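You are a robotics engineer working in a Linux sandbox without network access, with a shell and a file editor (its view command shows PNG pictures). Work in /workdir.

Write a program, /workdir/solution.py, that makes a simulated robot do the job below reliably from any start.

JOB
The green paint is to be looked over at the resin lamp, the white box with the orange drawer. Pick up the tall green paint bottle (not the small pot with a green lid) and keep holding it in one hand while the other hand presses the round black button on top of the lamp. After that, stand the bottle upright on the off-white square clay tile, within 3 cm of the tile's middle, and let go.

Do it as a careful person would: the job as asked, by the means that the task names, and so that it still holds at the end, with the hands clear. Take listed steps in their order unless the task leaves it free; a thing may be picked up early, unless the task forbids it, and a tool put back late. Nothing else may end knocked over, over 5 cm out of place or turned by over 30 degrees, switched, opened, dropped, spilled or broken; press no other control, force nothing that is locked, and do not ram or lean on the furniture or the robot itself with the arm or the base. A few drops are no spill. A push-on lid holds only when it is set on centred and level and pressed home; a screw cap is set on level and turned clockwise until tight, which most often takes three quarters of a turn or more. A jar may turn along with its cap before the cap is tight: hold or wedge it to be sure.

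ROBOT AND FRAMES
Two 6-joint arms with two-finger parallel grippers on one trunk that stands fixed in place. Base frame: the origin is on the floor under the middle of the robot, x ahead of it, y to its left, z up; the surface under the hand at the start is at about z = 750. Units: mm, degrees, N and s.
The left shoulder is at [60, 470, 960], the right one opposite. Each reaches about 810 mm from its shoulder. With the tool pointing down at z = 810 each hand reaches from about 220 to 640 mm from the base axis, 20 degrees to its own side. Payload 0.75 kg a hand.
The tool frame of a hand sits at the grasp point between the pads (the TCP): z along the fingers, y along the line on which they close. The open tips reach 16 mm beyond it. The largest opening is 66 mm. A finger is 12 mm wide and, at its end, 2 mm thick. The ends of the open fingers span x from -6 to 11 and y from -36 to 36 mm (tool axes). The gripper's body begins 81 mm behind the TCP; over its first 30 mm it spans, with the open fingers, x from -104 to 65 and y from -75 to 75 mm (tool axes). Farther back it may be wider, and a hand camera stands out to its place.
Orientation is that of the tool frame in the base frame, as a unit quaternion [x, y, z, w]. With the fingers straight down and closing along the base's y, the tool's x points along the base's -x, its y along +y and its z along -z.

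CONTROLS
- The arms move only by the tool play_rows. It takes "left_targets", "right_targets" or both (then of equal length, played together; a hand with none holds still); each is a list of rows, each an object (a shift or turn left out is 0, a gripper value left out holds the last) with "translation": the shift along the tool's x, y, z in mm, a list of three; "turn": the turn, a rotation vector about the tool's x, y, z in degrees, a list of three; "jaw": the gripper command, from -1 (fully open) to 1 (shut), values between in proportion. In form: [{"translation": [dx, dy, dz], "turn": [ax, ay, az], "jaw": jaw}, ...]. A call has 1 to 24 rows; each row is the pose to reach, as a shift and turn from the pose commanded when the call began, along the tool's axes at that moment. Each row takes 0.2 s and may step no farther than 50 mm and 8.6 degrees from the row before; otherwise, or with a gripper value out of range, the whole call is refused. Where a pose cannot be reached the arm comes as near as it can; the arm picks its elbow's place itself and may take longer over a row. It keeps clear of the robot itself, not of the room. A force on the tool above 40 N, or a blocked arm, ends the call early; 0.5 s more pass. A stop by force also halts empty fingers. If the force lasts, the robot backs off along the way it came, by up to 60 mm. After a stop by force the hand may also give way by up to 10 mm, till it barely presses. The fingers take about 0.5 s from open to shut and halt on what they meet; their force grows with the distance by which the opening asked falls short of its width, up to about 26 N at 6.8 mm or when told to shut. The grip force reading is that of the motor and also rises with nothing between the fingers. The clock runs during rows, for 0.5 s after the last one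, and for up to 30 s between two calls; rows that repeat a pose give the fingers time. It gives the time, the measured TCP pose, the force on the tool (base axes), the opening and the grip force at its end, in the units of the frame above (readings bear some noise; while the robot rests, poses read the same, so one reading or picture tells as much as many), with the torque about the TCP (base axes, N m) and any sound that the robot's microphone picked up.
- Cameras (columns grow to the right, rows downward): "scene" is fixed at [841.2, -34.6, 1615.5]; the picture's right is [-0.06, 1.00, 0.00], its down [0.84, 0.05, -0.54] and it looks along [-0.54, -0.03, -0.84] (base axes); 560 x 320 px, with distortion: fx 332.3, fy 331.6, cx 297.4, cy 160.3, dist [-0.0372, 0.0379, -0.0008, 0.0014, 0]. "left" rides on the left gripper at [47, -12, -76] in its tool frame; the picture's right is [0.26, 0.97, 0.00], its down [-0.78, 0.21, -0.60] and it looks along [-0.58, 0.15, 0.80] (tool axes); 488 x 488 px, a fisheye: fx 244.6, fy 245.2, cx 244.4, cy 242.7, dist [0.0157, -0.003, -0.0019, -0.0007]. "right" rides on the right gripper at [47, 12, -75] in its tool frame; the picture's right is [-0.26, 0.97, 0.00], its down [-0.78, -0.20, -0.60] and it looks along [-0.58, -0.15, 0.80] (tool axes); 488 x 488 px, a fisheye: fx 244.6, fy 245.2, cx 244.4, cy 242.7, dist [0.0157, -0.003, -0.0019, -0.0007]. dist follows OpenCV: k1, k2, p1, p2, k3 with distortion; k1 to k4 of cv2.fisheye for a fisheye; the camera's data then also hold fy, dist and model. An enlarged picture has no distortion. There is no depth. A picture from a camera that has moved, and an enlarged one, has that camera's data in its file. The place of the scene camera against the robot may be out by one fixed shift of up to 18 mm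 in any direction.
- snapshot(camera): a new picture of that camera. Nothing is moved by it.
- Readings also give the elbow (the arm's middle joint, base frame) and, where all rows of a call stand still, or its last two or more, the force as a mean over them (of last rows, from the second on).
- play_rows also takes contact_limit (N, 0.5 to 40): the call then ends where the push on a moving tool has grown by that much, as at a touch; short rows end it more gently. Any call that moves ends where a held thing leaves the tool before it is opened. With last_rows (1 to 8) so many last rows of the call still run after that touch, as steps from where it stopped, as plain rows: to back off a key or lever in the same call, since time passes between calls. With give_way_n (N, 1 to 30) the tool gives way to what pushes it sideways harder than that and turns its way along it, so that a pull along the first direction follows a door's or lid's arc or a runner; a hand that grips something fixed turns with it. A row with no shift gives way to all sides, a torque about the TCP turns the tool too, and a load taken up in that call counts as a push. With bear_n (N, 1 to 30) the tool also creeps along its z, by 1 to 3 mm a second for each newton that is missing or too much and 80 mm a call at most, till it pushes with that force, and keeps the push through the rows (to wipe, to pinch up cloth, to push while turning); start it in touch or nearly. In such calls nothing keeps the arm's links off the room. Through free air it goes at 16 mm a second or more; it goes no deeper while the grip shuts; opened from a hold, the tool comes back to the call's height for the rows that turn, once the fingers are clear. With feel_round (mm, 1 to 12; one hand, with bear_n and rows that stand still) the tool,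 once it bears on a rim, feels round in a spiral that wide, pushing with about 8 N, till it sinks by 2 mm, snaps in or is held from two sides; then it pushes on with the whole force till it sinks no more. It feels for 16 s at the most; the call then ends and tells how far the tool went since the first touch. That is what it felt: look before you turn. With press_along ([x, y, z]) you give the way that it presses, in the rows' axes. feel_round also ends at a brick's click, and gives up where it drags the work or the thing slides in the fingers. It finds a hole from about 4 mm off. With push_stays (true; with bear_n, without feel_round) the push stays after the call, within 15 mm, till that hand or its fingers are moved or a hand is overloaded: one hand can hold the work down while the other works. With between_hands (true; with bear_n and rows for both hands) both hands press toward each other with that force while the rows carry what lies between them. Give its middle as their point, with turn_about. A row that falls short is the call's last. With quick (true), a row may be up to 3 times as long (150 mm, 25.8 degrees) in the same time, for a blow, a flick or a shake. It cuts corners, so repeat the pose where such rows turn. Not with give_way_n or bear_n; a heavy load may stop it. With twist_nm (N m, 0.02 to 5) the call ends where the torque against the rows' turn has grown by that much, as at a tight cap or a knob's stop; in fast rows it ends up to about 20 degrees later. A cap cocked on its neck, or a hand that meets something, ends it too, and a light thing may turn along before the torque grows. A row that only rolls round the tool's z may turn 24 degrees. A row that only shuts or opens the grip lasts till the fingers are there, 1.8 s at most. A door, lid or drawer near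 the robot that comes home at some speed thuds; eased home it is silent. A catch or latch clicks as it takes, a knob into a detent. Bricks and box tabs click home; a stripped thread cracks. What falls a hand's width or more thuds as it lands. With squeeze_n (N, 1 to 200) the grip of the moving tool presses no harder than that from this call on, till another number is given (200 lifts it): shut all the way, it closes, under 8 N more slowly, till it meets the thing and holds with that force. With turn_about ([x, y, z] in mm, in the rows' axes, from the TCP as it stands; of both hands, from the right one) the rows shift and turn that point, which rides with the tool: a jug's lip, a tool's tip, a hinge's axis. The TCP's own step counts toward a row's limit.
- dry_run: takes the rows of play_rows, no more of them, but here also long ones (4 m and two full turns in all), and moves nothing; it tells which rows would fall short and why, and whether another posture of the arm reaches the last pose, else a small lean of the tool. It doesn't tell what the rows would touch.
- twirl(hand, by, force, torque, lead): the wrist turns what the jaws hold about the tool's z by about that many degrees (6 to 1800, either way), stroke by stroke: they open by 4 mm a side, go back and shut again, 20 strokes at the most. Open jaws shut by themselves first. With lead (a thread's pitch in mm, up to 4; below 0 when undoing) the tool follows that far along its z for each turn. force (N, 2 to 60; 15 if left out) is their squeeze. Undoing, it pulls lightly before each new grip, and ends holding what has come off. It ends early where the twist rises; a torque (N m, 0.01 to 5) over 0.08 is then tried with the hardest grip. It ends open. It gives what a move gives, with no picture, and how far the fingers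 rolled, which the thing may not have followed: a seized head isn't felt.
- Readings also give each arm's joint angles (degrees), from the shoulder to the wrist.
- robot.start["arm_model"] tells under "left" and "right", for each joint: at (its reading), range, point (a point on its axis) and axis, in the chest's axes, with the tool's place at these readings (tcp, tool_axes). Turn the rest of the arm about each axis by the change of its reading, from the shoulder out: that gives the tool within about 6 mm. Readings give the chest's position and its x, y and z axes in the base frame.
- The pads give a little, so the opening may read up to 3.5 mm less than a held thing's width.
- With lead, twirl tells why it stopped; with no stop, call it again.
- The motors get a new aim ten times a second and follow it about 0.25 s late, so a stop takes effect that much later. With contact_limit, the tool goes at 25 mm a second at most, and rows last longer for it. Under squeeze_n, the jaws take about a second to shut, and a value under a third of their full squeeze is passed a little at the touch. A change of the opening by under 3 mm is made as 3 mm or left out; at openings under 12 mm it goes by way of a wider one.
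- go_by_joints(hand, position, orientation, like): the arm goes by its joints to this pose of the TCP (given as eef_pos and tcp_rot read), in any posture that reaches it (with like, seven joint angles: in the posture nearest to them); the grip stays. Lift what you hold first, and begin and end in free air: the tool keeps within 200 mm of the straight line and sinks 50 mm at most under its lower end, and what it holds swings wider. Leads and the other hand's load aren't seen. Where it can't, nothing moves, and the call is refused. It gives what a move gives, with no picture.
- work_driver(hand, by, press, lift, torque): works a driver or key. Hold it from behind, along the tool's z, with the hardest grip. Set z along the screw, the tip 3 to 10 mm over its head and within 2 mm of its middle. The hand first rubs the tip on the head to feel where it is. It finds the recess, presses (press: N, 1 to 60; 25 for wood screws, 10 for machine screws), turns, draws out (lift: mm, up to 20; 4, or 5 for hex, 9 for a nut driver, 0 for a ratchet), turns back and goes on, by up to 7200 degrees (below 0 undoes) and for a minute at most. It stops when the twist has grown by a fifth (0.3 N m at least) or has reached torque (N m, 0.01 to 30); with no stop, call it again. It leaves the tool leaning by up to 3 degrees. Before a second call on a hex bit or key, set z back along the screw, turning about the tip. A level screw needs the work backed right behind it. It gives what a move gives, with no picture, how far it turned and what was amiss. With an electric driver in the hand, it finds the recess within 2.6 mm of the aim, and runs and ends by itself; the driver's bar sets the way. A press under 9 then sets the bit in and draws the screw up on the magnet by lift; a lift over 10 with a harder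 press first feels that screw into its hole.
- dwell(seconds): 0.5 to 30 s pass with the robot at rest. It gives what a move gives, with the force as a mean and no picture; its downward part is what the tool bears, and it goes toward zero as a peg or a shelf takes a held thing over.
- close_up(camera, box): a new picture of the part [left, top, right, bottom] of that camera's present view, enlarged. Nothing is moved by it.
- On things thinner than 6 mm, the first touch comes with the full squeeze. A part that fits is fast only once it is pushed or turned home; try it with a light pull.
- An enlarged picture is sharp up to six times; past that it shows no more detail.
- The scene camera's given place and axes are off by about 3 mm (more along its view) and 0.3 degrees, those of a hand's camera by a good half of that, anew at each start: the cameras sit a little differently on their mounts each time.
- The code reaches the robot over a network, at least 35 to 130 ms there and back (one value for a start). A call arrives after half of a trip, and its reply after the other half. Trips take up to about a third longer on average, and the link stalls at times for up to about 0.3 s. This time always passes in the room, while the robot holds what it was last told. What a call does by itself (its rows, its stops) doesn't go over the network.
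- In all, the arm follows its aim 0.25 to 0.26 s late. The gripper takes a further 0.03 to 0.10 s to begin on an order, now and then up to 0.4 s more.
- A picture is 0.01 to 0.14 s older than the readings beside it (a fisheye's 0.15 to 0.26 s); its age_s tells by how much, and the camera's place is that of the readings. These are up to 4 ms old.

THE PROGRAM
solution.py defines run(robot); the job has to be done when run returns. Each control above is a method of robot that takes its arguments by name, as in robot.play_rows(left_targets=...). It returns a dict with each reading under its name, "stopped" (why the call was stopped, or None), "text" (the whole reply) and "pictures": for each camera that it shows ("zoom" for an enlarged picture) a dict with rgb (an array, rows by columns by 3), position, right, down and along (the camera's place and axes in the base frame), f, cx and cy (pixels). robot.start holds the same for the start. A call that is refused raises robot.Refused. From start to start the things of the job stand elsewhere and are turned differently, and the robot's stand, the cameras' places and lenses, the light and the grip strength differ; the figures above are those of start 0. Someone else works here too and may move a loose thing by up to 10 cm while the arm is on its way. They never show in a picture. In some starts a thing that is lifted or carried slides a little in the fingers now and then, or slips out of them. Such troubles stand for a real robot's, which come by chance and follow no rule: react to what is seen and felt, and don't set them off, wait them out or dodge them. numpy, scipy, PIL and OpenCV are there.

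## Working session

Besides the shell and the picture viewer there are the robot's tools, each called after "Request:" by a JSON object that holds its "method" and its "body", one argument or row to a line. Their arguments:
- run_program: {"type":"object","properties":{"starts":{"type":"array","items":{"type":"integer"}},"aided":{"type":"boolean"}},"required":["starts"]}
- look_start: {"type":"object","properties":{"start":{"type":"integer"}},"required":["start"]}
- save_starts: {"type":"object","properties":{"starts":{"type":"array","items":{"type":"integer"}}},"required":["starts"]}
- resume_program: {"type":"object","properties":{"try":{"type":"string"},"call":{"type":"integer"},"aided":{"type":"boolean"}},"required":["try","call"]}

Start 0 reads:
clock: 0.0
left_eef_pos: [288.0, 33.6, 1053.2]
left_tcp_rot: [0.001, 1.0, 0.006, -0.003]
left_ft_force: [0.5, 0.4, -0.2]
left_moment: [-0.05, -0.03, 0.01]
left_width: 66.0
left_grasp_force: 0.1
left_joint angles: [62.4, 30.1, 0.0, 47.7, 0.1, 103.0, 62.2]
left_elbow: [154.1, 291.0, 1190.0]
right_eef_pos: [304.1, -182.0, 1104.1]
right_tcp_rot: [0.0, 1.0, -0.005, -0.004]
right_ft_force: [0.1, -0.2, -0.3]
right_moment: [0.03, -0.05, 0.03]
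right_width: 66.0
right_grasp_force: 0.0
right_joint angles: [49.8, 4.8, 0.0, 75.7, -0.1, 100.3, 49.7]
right_elbow: [113.9, -406.0, 1253.9]
chest position: [0.1, 0.1, 960.3]
chest axes: [[1.0, -0.0002, 0.0], [0.0002, 1.0, 0.0], [0.0, 0.0, 1.0]]
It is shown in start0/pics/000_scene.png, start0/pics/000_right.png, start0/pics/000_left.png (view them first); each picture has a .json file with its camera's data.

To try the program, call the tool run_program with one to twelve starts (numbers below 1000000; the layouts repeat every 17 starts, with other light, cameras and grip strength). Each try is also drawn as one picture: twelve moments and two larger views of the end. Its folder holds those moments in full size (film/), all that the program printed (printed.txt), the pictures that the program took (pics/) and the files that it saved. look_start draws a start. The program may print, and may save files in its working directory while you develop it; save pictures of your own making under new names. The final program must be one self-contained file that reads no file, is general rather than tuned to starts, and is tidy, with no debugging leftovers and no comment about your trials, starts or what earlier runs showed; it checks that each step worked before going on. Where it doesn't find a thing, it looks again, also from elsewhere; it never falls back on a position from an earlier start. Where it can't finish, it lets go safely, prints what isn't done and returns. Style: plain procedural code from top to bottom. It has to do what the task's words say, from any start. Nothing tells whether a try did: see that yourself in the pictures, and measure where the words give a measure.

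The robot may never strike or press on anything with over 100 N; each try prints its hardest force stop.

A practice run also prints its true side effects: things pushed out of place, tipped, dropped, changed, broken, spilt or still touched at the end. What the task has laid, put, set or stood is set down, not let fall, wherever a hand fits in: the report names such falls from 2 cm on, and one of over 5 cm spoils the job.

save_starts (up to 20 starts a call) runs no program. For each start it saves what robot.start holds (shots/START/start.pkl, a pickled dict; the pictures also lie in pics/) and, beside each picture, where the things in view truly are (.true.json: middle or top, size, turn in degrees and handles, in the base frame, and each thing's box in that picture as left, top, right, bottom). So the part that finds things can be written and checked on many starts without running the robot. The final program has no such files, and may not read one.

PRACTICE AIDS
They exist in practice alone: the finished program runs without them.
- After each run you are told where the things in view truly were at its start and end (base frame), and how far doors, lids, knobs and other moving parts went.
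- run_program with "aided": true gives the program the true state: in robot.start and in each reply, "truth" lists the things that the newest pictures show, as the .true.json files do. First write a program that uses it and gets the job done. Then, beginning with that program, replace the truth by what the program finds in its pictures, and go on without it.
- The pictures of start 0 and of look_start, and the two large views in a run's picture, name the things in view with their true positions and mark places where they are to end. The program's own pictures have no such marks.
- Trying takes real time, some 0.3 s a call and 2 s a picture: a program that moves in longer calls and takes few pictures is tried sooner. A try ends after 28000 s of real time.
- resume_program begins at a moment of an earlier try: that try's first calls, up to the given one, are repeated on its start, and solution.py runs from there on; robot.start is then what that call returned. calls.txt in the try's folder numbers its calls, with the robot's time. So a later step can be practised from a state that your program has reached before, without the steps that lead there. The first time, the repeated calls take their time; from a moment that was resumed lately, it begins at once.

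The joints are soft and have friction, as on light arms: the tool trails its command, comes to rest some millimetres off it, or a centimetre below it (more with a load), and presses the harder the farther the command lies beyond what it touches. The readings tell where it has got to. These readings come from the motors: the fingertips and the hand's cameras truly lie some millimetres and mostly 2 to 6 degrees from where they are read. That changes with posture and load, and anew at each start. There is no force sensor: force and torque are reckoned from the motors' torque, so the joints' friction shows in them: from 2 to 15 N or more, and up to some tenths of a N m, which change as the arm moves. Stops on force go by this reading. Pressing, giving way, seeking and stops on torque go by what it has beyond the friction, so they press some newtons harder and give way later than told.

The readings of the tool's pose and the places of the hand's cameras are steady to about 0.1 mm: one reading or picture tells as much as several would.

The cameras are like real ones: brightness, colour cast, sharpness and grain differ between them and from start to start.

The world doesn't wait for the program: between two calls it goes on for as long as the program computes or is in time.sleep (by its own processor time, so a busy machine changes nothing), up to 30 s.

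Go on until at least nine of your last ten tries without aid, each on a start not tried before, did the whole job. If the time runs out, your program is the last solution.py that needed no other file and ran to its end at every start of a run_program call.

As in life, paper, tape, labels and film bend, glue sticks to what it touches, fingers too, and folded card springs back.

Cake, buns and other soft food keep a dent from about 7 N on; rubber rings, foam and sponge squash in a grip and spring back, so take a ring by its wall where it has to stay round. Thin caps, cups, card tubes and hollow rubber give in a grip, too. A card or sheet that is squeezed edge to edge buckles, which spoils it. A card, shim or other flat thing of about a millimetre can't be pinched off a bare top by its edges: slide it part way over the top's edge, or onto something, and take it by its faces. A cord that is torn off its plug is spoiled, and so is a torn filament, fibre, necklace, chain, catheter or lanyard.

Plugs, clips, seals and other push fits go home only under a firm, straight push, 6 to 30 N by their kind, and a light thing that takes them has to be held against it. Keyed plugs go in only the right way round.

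```bash
cd /workdir && ls -laR . | head -50 && cat start0/pics/*.json; nproc; python3 -V; python3 -c "import cv2, scipy, numpy; print(cv2.__version__, scipy.__version__, numpy.__version__)"
```

```text
.:
total 16
drwxr-xr-x  4 agent agent 4096 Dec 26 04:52 .
drwxr-xr-x 22 root  root  4096 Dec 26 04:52 ..
drwxr-xr-x  2 agent agent 4096 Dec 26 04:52 pics
drwxr-xr-x  3 agent agent 4096 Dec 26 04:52 start0

./pics:
total 8
drwxr-xr-x 2 agent agent 4096 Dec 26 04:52 .
drwxr-xr-x 4 agent agent 4096 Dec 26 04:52 ..

./start0:
total 12
drwxr-xr-x 3 agent agent 4096 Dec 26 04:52 .
drwxr-xr-x 4 agent agent 4096 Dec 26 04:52 ..
drwxr-xr-x 2 agent agent 4096 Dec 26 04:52 pics

./start0/pics:
total 928
drwxr-xr-x 2 agent agent   4096 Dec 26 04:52 .
drwxr-xr-x 3 agent agent   4096 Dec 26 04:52 ..
-rw-r--r-- 1 agent agent    272 Jan  1  1970 000_left.json
-rw-r--r-- 1 agent agent 349260 Jan  1  1970 000_left.png
-rw-r--r-- 1 agent agent    275 Jan  1  1970 000_right.json
-rw-r--r-- 1 agent agent 290239 Jan  1  1970 000_right.png
-rw-r--r-- 1 agent agent    275 Jan  1  1970 000_scene.json
-rw-r--r-- 1 agent agent 286009 Jan  1  1970 000_scene.png
{"position": [241.5, 20.4, 1128.9], "right": [-0.2543, 0.9671, 0.0126], "down": [0.7809, 0.1977, 0.5926], "along": [0.5706, 0.1606, -0.8054], "f": 244.6, "cx": 244.4, "cy": 242.7, "fy": 245.2, "dist": [0.0157, -0.003, -0.0019, -0.0007], "model": "fisheye", "age_s": 0.193}{"position": [257.1, -167.0, 1179.2], "right": [0.2546, 0.9669, -0.0128], "down": [0.7803, -0.1976, 0.5933], "along": [0.5712, -0.161, -0.8049], "f": 244.6, "cx": 244.4, "cy": 242.7, "fy": 245.2, "dist": [0.0157, -0.003, -0.0019, -0.0007], "model": "fisheye", "age_s": 0.228}{"position": [841.2, -34.6, 1615.5], "right": [-0.0577, 0.9983, 0.0], "down": [0.8398, 0.0485, -0.5407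], "along": [-0.5398, -0.0312, -0.8412], "f": 332.3, "cx": 297.4, "cy": 160.3, "fy": 331.6, "dist": [-0.0372, 0.0379, -0.0008, 0.0014, 0], "model": "radial", "age_s": 0.106}2
Python 3.13.15
4.12.0 1.16.1 2.3.5
```

View /workdir/start0/pics/000_scene.png

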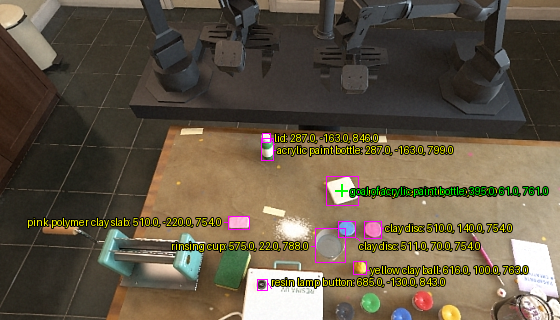

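View /workdir/start0/pics/000_right.png

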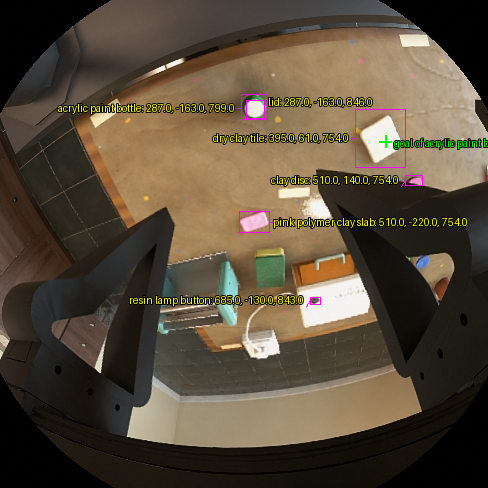

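View /workdir/start0/pics/000_left.png

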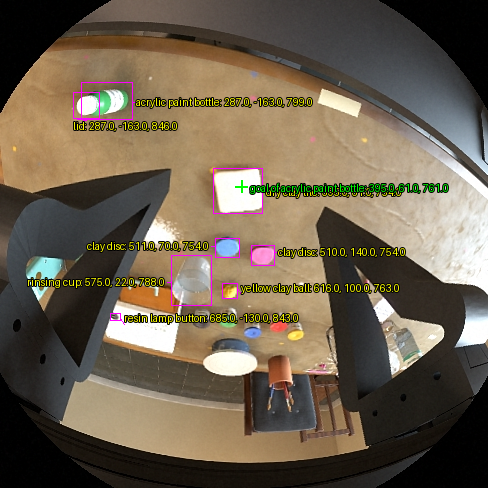

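Request:
{"method": "save_starts", "body": {
  "starts": [0,1,2,3,4,5,6,7,8,9,10,11,12,13,14,15,16]
}}

```text
shots/0: start.pkl, pics/000_scene.true.json, pics/000_right.true.json, pics/000_left.true.json
shots/1: start.pkl, pics/000_scene.true.json, pics/000_right.true.json, pics/000_left.true.json
shots/2: start.pkl, pics/000_scene.true.json, pics/000_right.true.json, pics/000_left.true.json
shots/3: start.pkl, pics/000_scene.true.json, pics/000_right.true.json, pics/000_left.true.json
shots/4: start.pkl, pics/000_scene.true.json, pics/000_right.true.json, pics/000_left.true.json
shots/5: start.pkl, pics/000_scene.true.json, pics/000_right.true.json, pics/000_left.true.json
shots/6: start.pkl, pics/000_scene.true.json, pics/000_right.true.json, pics/000_left.true.json
shots/7: start.pkl, pics/000_scene.true.json, pics/000_right.true.json, pics/000_left.true.json
shots/8: start.pkl, pics/000_scene.true.json, pics/000_right.true.json, pics/000_left.true.json
shots/9: start.pkl, pics/000_scene.true.json, pics/000_right.true.json, pics/000_left.true.json
shots/10: start.pkl, pics/000_scene.true.json, pics/000_right.true.json, pics/000_left.true.json
shots/11: start.pkl, pics/000_scene.true.json, pics/000_right.true.json, pics/000_left.true.json
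shots/12: start.pkl, pics/000_scene.true.json, pics/000_right.true.json, pics/000_left.true.json
shots/13: start.pkl, pics/000_scene.true.json, pics/000_right.true.json, pics/000_left.true.json
shots/14: start.pkl, pics/000_scene.true.json, pics/000_right.true.json, pics/000_left.true.json
shots/15: start.pkl, pics/000_scene.true.json, pics/000_right.true.json, pics/000_left.true.json
shots/16: start.pkl, pics/000_scene.true.json, pics/000_right.true.json, pics/000_left.true.json
```

```bash
cd /workdir && ls -R shots/0; cat shots/0/pics/000_scene.true.json; echo; python3 -c "
import pickle,numpy as np
s=pickle.load(open('shots/0/start.pkl','rb'))
for k,v in s.items():
    if k=='pictures':
        for c,p in v.items():
            print(c,{a:(b.shape if a=='rgb' else b) for a,b in p.items()})
    else: print(k,':',v)
"
```

```text
shots/0:
pics
start.pkl

shots/0/pics:
000_left.json
000_left.png
000_left.true.json
000_right.json
000_right.png
000_right.true.json
000_scene.json
000_scene.png
000_scene.true.json
{"time_s": 0.0, "things": [{"name": "acrylic paint bottle", "centre": [287.0, -163.0, 799.0], "size": [34.0, 34.0, 98.0], "yaw": -135.0, "tilt": 0, "foot_top_z": [750.0, 848.0], "box": [261, 138, 273, 160]}, {"name": "resin lamp button", "centre": [685.0, -130.0, 843.0], "handles": [[685.0, -130.0, 844.0]], "moves": "slides", "axis": [0.0, 0.0, -1.0], "now": -0.0, "shut_open": [0.0, 2.0], "box": [257, 279, 267, 290]}, {"name": "dry clay tile", "centre": [395.0, 61.0, 754.0], "size": [75.0, 75.0, 8.0], "yaw": -158.0, "tilt": 0, "foot_top_z": [750.0, 758.0], "box": [326, 176, 358, 205]}, {"name": "lid", "centre": [287.0, -163.0, 846.0], "size": [24.0, 24.0, 11.0], "yaw": -135.0, "tilt": 0, "foot_top_z": [840.0, 851.0], "box": [262, 133, 270, 142]}, {"name": "clay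 disc", "centre": [511.0, 70.0, 754.0], "size": [45.0, 44.0, 8.0], "yaw": -90.0, "tilt": 0, "foot_top_z": [750.0, 758.0], "box": [338, 221, 355, 237]}, {"name": "clay disc", "centre": [510.0, 140.0, 754.0], "size": [45.0, 44.0, 8.0], "yaw": -90.0, "tilt": 0, "foot_top_z": [750.0, 758.0], "box": [364, 221, 381, 238]}, {"name": "rinsing cup", "centre": [575.0, 22.0, 788.0], "size": [72.0, 70.0, 75.0], "yaw": -90.0, "tilt": 0, "foot_top_z": [750.0, 825.0], "box": [315, 228, 345, 262]}, {"name": "pink polymer clay slab", "centre": [510.0, -220.0, 754.0], "size": [55.0, 34.0, 9.0], "yaw": -84.0, "tilt": 0, "foot_top_z": [750.0, 759.0], "box": [228, 216, 249, 229]}, {"name": "yellow clay ball", "centre": [616.0, 100.0, 763.0], "corners": [[629.0, 96.0, 764.0], [619.0, 116.0, 763.0], [602.0, 104.0, 763.0], [611.0, 84.0, 763.0]], "top_z": 775.0, "box": [353, 261, 366, 274]}]}
stopped : None
text : clock: 0.0
left_eef_pos: [288.0, 33.6, 1053.2]
left_tcp_rot: [0.001, 1.0, 0.006, -0.003]
left_ft_force: [0.5, 0.4, -0.2]
left_moment: [-0.05, -0.03, 0.01]
left_width: 66.0
left_grasp_force: 0.1
left_joint angles: [62.4, 30.1, 0.0, 47.7, 0.1, 103.0, 62.2]
left_elbow: [154.1, 291.0, 1190.0]
right_eef_pos: [304.1, -182.0, 1104.1]
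right_tcp_rot: [0.0, 1.0, -0.005, -0.004]
right_ft_force: [0.1, -0.2, -0.3]
right_moment: [0.03, -0.05, 0.03]
right_width: 66.0
right_grasp_force: 0.0
right_joint angles: [49.8, 4.8, 0.0, 75.7, -0.1, 100.3, 49.7]
right_elbow: [113.9, -406.0, 1253.9]
chest position: [0.1, 0.1, 960.3]
chest axes: [[1.0, -0.0002, 0.0], [0.0002, 1.0, 0.0], [0.0, 0.0, 1.0]]
clock : 0.0
left_eef_pos : [288.0, 33.6, 1053.2]
left_tcp_rot : [0.001, 1.0, 0.006, -0.003]
left_ft_force : [0.5, 0.4, -0.2]
left_moment : [-0.05, -0.03, 0.01]
left_width : 66.0
left_grasp_force : 0.1
left_joint angles : [62.4, 30.1, 0.0, 47.7, 0.1, 103.0, 62.2]
left_elbow : [154.1, 291.0, 1190.0]
right_eef_pos : [304.1, -182.0, 1104.1]
right_tcp_rot : [0.0, 1.0, -0.005, -0.004]
right_ft_force : [0.1, -0.2, -0.3]
right_moment : [0.03, -0.05, 0.03]
right_width : 66.0
right_grasp_force : 0.0
right_joint angles : [49.8, 4.8, 0.0, 75.7, -0.1, 100.3, 49.7]
right_elbow : [113.9, -406.0, 1253.9]
chest position : [0.1, 0.1, 960.3]
chest axes : [[1.0, -0.0002, 0.0], [0.0002, 1.0, 0.0], [0.0, 0.0, 1.0]]
scene {'position': array([ 841.2,  -34.6, 1615.5]), 'right': array([-0.0577,  0.9983,  0.    ]), 'down': array([ 0.8398,  0.0485, -0.5407]), 'along': array([-0.5398, -0.0312, -0.8412]), 'f': 332.3, 'cx': 297.4, 'cy': 160.3, 'fy': 331.6, 'dist': array([-0.0372,  0.0379, -0.0008,  0.0014,  0.    ]), 'model': 'radial', 'age_s': 0.106, 'rgb': (320, 560, 3)}
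right {'position': array([ 257.1, -167. , 1179.2]), 'right': array([ 0.2546,  0.9669, -0.0128]), 'down': array([ 0.7803, -0.1976,  0.5933]), 'along': array([ 0.5712, -0.161 , -0.8049]), 'f': 244.6, 'cx': 244.4, 'cy': 242.7, 'fy': 245.2, 'dist': array([ 0.0157, -0.003 , -0.0019, -0.0007]), 'model': 'fisheye', 'age_s': 0.228, 'rgb': (488, 488, 3)}
left {'position': array([ 241.5,   20.4, 1128.9]), 'right': array([-0.2543,  0.9671,  0.0126]), 'down': array([0.7809, 0.1977, 0.5926]), 'along': array([ 0.5706,  0.1606, -0.8054]), 'f': 244.6, 'cx': 244.4, 'cy': 242.7, 'fy': 245.2, 'dist': array([ 0.0157, -0.003 , -0.0019, -0.0007]), 'model': 'fisheye', 'age_s': 0.193, 'rgb': (488, 488, 3)}
arm_model : {'left': {'at': [62.39, 30.11, 0.0, 47.69, 0.09, 103.02, 62.25], 'range': [[-175.0, 175.0], [-104.0, 70.0], [0.0, 0.0], [2.0, 178.0], [-175.0, 175.0], [-105.0, 126.0], [-175.0, 175.0]], 'point': [[60.0, 470.0, -48.0], [60.0, 470.0, 0.0], [60.0, 470.0, 0.0], [153.6, 291.0, 229.7], [244.2, 117.8, 271.9], [289.5, 31.2, 293.1], [288.7, 32.4, 188.3]], 'axis': [[0.0, 0.0, -1.0], [0.8861, 0.4635, 0.0], [0.0, 0.0, 0.0], [0.8861, 0.4635, 0.0], [-0.453, 0.8661, -0.2114], [0.8863, 0.4632, -0.0015], [0.008, -0.012, 0.9999]], 'slides': [False, False, False, False, False, False, False], 'tcp': [288.0, 33.6, 93.3], 'tool_axes': [[-1.0, 0.002, 0.0072], [0.002, 0.9999, 0.012], [-0.0072, 0.012, -0.9999]]}, 'right': {'at': [49.78, 4.79, 0.0, 75.66, -0.07, 100.28, 49.66], 'range': [[-175.0, 175.0], [-104.0, 70.0], [0.0, 0.0], [2.0, 178.0], [-175.0, 175.0], [-105.0, 126.0], [-175.0, 175.0]], 'point': [[60.0, -470.0, -48.1], [60.0, -470.0, 0.0], [60.0, -470.0, 0.0], [114.5, -405.6, 294.0], [241.9, -255.0, 327.1], [305.5, -179.7, 343.7], [304.8, -180.8, 239.0]], 'axis': [[0.0, 0.0, 1.0], [-0.7636, 0.6457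, 0.0], [0.0, 0.0, 0.0], [-0.7636, 0.6457, 0.0], [0.6368, 0.753, 0.1659], [-0.7634, 0.6459, -0.0012], [-0.0074, -0.0105, -0.9999]], 'slides': [False, False, False, False, False, False, False], 'tcp': [304.1, -181.8, 144.0], 'tool_axes': [[-1.0, -0.001, 0.0066], [-0.0011, 0.9999, -0.0105], [-0.0066, -0.0105, -0.9999]]}}
```

```bash
cd /workdir && cat > /tmp/ov.py <<'E'
import pickle,json,numpy as np,cv2
ims=[]
for i in range(17):
    s=pickle.load(open(f'shots/{i}/start.pkl','rb'))
    th={}
    for c in ['scene','left','right']:
        for t in json.load(open(f'shots/{i}/pics/000_{c}.true.json'))['things']:
            th.setdefault(t['name'],t)
    print(i,'L',s['left_eef_pos'],'R',s['right_eef_pos'],'cam',s['pictures']['scene']['position'],s['pictures']['scene']['f'], s['pictures']['scene']['rgb'].shape)
    for n in ['acrylic paint bottle','lid','resin lamp button','dry clay tile']:
        t=th.get(n); print('   ',n,t and (t['centre'],t.get('size'),t.get('yaw')))
    print('    ',[n for n in th])
    im=s['pictures']['scene']['rgb'].copy()
    cv2.putText(im,str(i),(5,25),0,0.9,(255,255,0),2)
    ims.append(im)
ims.append(ims[0]*0)
for k in range(3):
    g=np.vstack([np.hstack(ims[k*6+j*2:k*6+j*2+2]) for j in range(3)])
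    cv2.imwrite(f'/tmp/ov{k}.png',cv2.resize(g,None,fx=1.5,fy=1.5,interpolation=cv2.INTER_CUBIC)[...,::-1])
E
python3 /tmp/ov.py
```

```text
0 L [288.0, 33.6, 1053.2] R [304.1, -182.0, 1104.1] cam [ 841.2  -34.6 1615.5] 332.3 (320, 560, 3)
    acrylic paint bottle ([287.0, -163.0, 799.0], [34.0, 34.0, 98.0], -135.0)
    lid ([287.0, -163.0, 846.0], [24.0, 24.0, 11.0], -135.0)
    resin lamp button ([685.0, -130.0, 843.0], None, None)
    dry clay tile ([395.0, 61.0, 754.0], [75.0, 75.0, 8.0], -158.0)
     ['acrylic paint bottle', 'resin lamp button', 'dry clay tile', 'lid', 'clay disc', 'rinsing cup', 'pink polymer clay slab', 'yellow clay ball']
1 L [349.9, 53.1, 998.6] R [410.0, -396.5, 1058.8] cam [ 959.6 -424.2 1422.7] 383.3 (320, 560, 3)
    acrylic paint bottle ([287.0, -180.0, 799.0], [34.0, 34.0, 98.0], 161.0)
    lid ([287.0, -180.0, 846.0], [24.0, 24.0, 11.0], 161.0)
    resin lamp button ([685.0, -180.0, 843.0], None, None)
    dry clay tile ([405.0, 31.0, 754.0], [75.0, 75.0, 8.0], 52.0)
     ['acrylic paint bottle', 'resin lamp button', 'dry clay tile', 'lid', 'clay roller crank', 'clay disc', 'back roller', 'rinsing cup', 'pink polymer clay slab', 'yellow clay ball', 'sponge', 'green paint pot lid', 'green paint pot', 'red paint pot lid', 'resin pot lid']
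2 L [351.1, 43.4, 998.3] R [300.5, -337.4, 1067.8] cam [1072.3 -119.5 1339.3] 393.2 (320, 560, 3)
    acrylic paint bottle ([267.0, -155.0, 799.0], [34.0, 34.0, 98.0], -82.0)
    lid ([267.0, -155.0, 846.0], [24.0, 24.0, 11.0], -82.0)
    resin lamp button ([685.0, -180.0, 843.0], None, None)
    dry clay tile ([236.0, -72.0, 754.0], [75.0, 75.0, 8.0], 167.0)
     ['acrylic paint bottle', 'resin lamp button', 'dry clay tile', 'lid', 'clay disc', 'rinsing cup', 'yellow clay ball', 'pink polymer clay slab', 'clay roller crank', 'green paint pot lid', 'back roller', 'green paint pot', 'red paint pot lid', 'resin pot lid', 'resin lamp drawer']
3 L [345.6, 78.1, 999.9] R [290.6, -202.4, 1111.6] cam [ 787.   283.1 1547.6] 430.9 (320, 560, 3)
    acrylic paint bottle ([376.0, -130.0, 799.0], [34.0, 34.0, 98.0], 0.0)
    lid ([376.0, -130.0, 846.0], [24.0, 24.0, 11.0], 0.0)
    resin lamp button ([685.0, -130.0, 843.0], None, None)
    dry clay tile ([394.0, 61.0, 754.0], [75.0, 75.0, 8.0], -36.0)
     ['acrylic paint bottle', 'resin lamp button', 'dry clay tile', 'lid', 'clay disc', 'rinsing cup', 'yellow clay ball', 'pink polymer clay slab', 'green paint pot lid', 'green paint pot', 'resin pot lid', 'red paint pot lid', 'resin lamp drawer', 'resin pot', 'red paint pot']
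4 L [336.1, 112.7, 1021.7] R [262.6, -122.7, 1082.6] cam [ 871.  -452.8 1418.3] 411.2 (320, 560, 3)
    acrylic paint bottle ([355.0, -69.0, 799.0], [34.0, 34.0, 98.0], -1.0)
    lid ([355.0, -69.0, 846.0], [24.0, 24.0, 11.0], -1.0)
    resin lamp button ([685.0, -130.0, 843.0], None, None)
    dry clay tile ([408.0, 52.0, 754.0], [75.0, 75.0, 8.0], 49.0)
     ['acrylic paint bottle', 'resin lamp button', 'dry clay tile', 'lid', 'clay disc', 'rinsing cup', 'yellow clay ball', 'pink polymer clay slab', 'green paint pot lid', 'red paint pot lid', 'green paint pot']
5 L [321.8, 149.0, 1056.4] R [326.6, -137.3, 1037.0] cam [ 739.3 -463.3 1458.7] 430.9 (320, 560, 3)
    acrylic paint bottle ([366.0, 28.0, 799.0], [34.0, 34.0, 98.0], 67.0)
    lid ([366.0, 28.0, 846.0], [24.0, 24.0, 11.0], 67.0)
    resin lamp button ([635.0, -80.0, 843.0], None, None)
    dry clay tile ([266.0, -49.0, 754.0], [75.0, 75.0, 8.0], -143.0)
     ['acrylic paint bottle', 'resin lamp button', 'dry clay tile', 'lid', 'pink polymer clay slab', 'clay disc', 'rinsing cup', 'sponge', 'yellow clay ball', 'back roller', 'clay roller crank', 'resin lamp drawer', 'green paint pot lid', 'resin lamp', 'green paint pot']
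6 L [349.1, 59.8, 998.9] R [426.8, -327.5, 1030.7] cam [ 738.   374.  1396.8] 430.9 (320, 560, 3)
    acrylic paint bottle ([361.0, -162.0, 799.0], [34.0, 34.0, 98.0], -8.0)
    lid ([361.0, -162.0, 846.0], [24.0, 24.0, 11.0], -8.0)
    resin lamp button ([635.0, -130.0, 843.0], None, None)
    dry clay tile ([279.0, -69.0, 754.0], [75.0, 75.0, 8.0], -128.0)
     ['acrylic paint bottle', 'resin lamp button', 'dry clay tile', 'clay roller crank', 'back roller', 'lid', 'clay disc', 'rinsing cup', 'pink polymer clay slab', 'yellow clay ball', 'sponge', 'green paint pot lid', 'resin lamp drawer', 'green paint pot', 'resin pot lid']
7 L [309.4, 172.9, 1075.9] R [314.0, -163.8, 1091.2] cam [ 851.7  204.7 1593.8] 430.9 (320, 560, 3)
    acrylic paint bottle ([417.0, 25.0, 799.0], [34.0, 34.0, 98.0], -4.0)
    lid ([417.0, 25.0, 846.0], [24.0, 24.0, 11.0], -4.0)
    resin lamp button ([685.0, -130.0, 843.0], None, None)
    dry clay tile ([309.0, 113.0, 754.0], [75.0, 75.0, 8.0], 77.0)
     ['acrylic paint bottle', 'resin lamp button', 'dry clay tile', 'lid', 'clay disc', 'pink polymer clay slab', 'rinsing cup', 'yellow clay ball']
8 L [350.1, 54.3, 998.4] R [339.3, -245.0, 1059.3] cam [ 827.2  285.4 1505.3] 430.9 (320, 560, 3)
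    acrylic paint bottle ([311.0, -121.0, 799.0], [34.0, 34.0, 98.0], -22.0)
    lid ([311.0, -121.0, 846.0], [24.0, 24.0, 11.0], -22.0)
    resin lamp button ([685.0, -180.0, 843.0], None, None)
    dry clay tile ([411.0, 10.0, 754.0], [75.0, 75.0, 8.0], 38.0)
     ['acrylic paint bottle', 'resin lamp button', 'dry clay tile', 'lid', 'clay disc', 'rinsing cup', 'pink polymer clay slab', 'yellow clay ball', 'green paint pot lid', 'clay roller crank', 'sponge', 'back roller', 'green paint pot', 'red paint pot lid', 'resin pot lid']
9 L [336.3, 111.5, 1023.5] R [262.4, -123.5, 1092.6] cam [ 794.   449.  1504.6] 430.9 (320, 560, 3)
    acrylic paint bottle ([306.0, -25.0, 799.0], [34.0, 34.0, 98.0], 126.0)
    lid ([306.0, -25.0, 846.0], [24.0, 24.0, 11.0], 126.0)
    resin lamp button ([685.0, -130.0, 843.0], None, None)
    dry clay tile ([252.0, 74.0, 754.0], [75.0, 75.0, 8.0], 63.0)
     ['acrylic paint bottle', 'resin lamp button', 'dry clay tile', 'lid', 'clay disc', 'rinsing cup', 'yellow clay ball', 'pink polymer clay slab', 'green paint pot lid', 'red paint pot lid', 'green paint pot']
10 L [347.5, 66.8, 1019.6] R [360.9, -268.1, 1028.6] cam [ 692.6  242.4 1593.3] 430.9 (320, 560, 3)
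    acrylic paint bottle ([328.0, -152.0, 799.0], [34.0, 34.0, 98.0], 150.0)
    lid ([328.0, -152.0, 846.0], [24.0, 24.0, 11.0], 150.0)
    resin lamp button ([685.0, -130.0, 843.0], None, None)
    dry clay tile ([350.0, -9.0, 754.0], [75.0, 75.0, 8.0], -177.0)
     ['acrylic paint bottle', 'resin lamp button', 'dry clay tile', 'lid', 'clay disc', 'pink polymer clay slab', 'rinsing cup', 'clay roller crank', 'back roller', 'yellow clay ball', 'sponge', 'green paint pot lid', 'green paint pot', 'resin lamp drawer', 'resin pot lid']
11 L [347.3, 67.9, 1020.6] R [365.3, -204.0, 1046.6] cam [1331.2  188.5 1580.1] 430.9 (320, 560, 3)
    acrylic paint bottle ([316.0, -67.0, 799.0], [34.0, 34.0, 98.0], 45.0)
    lid ([316.0, -67.0, 846.0], [24.0, 24.0, 11.0], 45.0)
    resin lamp button ([685.0, -180.0, 843.0], None, None)
    dry clay tile ([369.0, 47.0, 754.0], [75.0, 75.0, 8.0], -50.0)
     ['acrylic paint bottle', 'resin lamp button', 'dry clay tile', 'lid', 'clay disc', 'pink polymer clay slab', 'rinsing cup', 'yellow clay ball', 'sponge', 'back roller', 'clay roller crank', 'green paint pot lid', 'resin lamp drawer', 'red paint pot lid', 'green paint pot']
12 L [352.5, 31.3, 997.3] R [341.2, -241.9, 1086.6] cam [ 831.   -39.2 1602.8] 339.2 (320, 560, 3)
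    acrylic paint bottle ([314.0, -155.0, 799.0], [34.0, 34.0, 98.0], 43.0)
    lid ([314.0, -155.0, 846.0], [24.0, 24.0, 11.0], 43.0)
    resin lamp button ([685.0, -130.0, 843.0], None, None)
    dry clay tile ([310.0, -26.0, 754.0], [75.0, 75.0, 8.0], 18.0)
     ['acrylic paint bottle', 'resin lamp button', 'dry clay tile', 'lid', 'clay disc', 'rinsing cup', 'yellow clay ball', 'pink polymer clay slab', 'clay roller crank', 'back roller', 'resin lamp drawer', 'green paint pot lid', 'green paint pot', 'resin pot lid', 'resin lamp']
13 L [281.3, 69.7, 1063.0] R [421.4, -275.5, 1041.8] cam [ 937.9   99.4 1490.3] 407.0 (320, 560, 3)
    acrylic paint bottle ([351.0, -139.0, 799.0], [34.0, 34.0, 98.0], -93.0)
    lid ([351.0, -139.0, 846.0], [24.0, 24.0, 11.0], -93.0)
    resin lamp button ([685.0, -130.0, 843.0], None, None)
    dry clay tile ([241.0, 25.0, 754.0], [75.0, 75.0, 8.0], -22.0)
     ['acrylic paint bottle', 'resin lamp button', 'dry clay tile', 'lid', 'pink polymer clay slab', 'clay roller crank', 'back roller', 'sponge', 'clay disc', 'rinsing cup', 'resin lamp drawer', 'resin lamp']
14 L [285.2, 55.1, 1079.8] R [401.5, -340.4, 1025.6] cam [ 732.3  440.8 1407.2] 430.9 (320, 560, 3)
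    acrylic paint bottle ([354.0, -176.0, 799.0], [34.0, 34.0, 98.0], -165.0)
    lid ([354.0, -176.0, 846.0], [24.0, 24.0, 11.0], -165.0)
    resin lamp button ([685.0, -130.0, 843.0], None, None)
    dry clay tile ([344.0, 32.0, 754.0], [75.0, 75.0, 8.0], 144.0)
     ['acrylic paint bottle', 'resin lamp button', 'dry clay tile', 'lid', 'clay roller crank', 'back roller', 'pink polymer clay slab', 'sponge', 'clay disc', 'rinsing cup']
15 L [289.3, 21.8, 1067.6] R [371.4, -365.0, 1084.8] cam [1053.6  -38.6 1357.6] 403.9 (320, 560, 3)
    acrylic paint bottle ([340.0, -193.0, 799.0], [34.0, 34.0, 98.0], -14.0)
    lid ([340.0, -193.0, 846.0], [24.0, 24.0, 11.0], -14.0)
    resin lamp button ([685.0, -180.0, 843.0], None, None)
    dry clay tile ([239.0, -75.0, 754.0], [75.0, 75.0, 8.0], 126.0)
     ['acrylic paint bottle', 'resin lamp button', 'dry clay tile', 'lid', 'clay roller crank', 'back roller', 'pink polymer clay slab', 'clay disc', 'rinsing cup', 'sponge', 'yellow clay ball']
16 L [280.7, 73.9, 1051.3] R [357.8, -215.3, 1051.4] cam [ 977.5  306.7 1361.1] 430.9 (320, 560, 3)
    acrylic paint bottle ([347.0, -117.0, 799.0], [34.0, 34.0, 98.0], 148.0)
    lid ([347.0, -117.0, 846.0], [24.0, 24.0, 11.0], 148.0)
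    resin lamp button ([685.0, -130.0, 843.0], None, None)
    dry clay tile ([420.0, 81.0, 754.0], [75.0, 75.0, 8.0], -66.0)
     ['acrylic paint bottle', 'resin lamp button', 'dry clay tile', 'lid', 'pink polymer clay slab', 'clay disc', 'clay roller crank', 'back roller', 'sponge', 'rinsing cup', 'yellow clay ball', 'resin lamp drawer']
```

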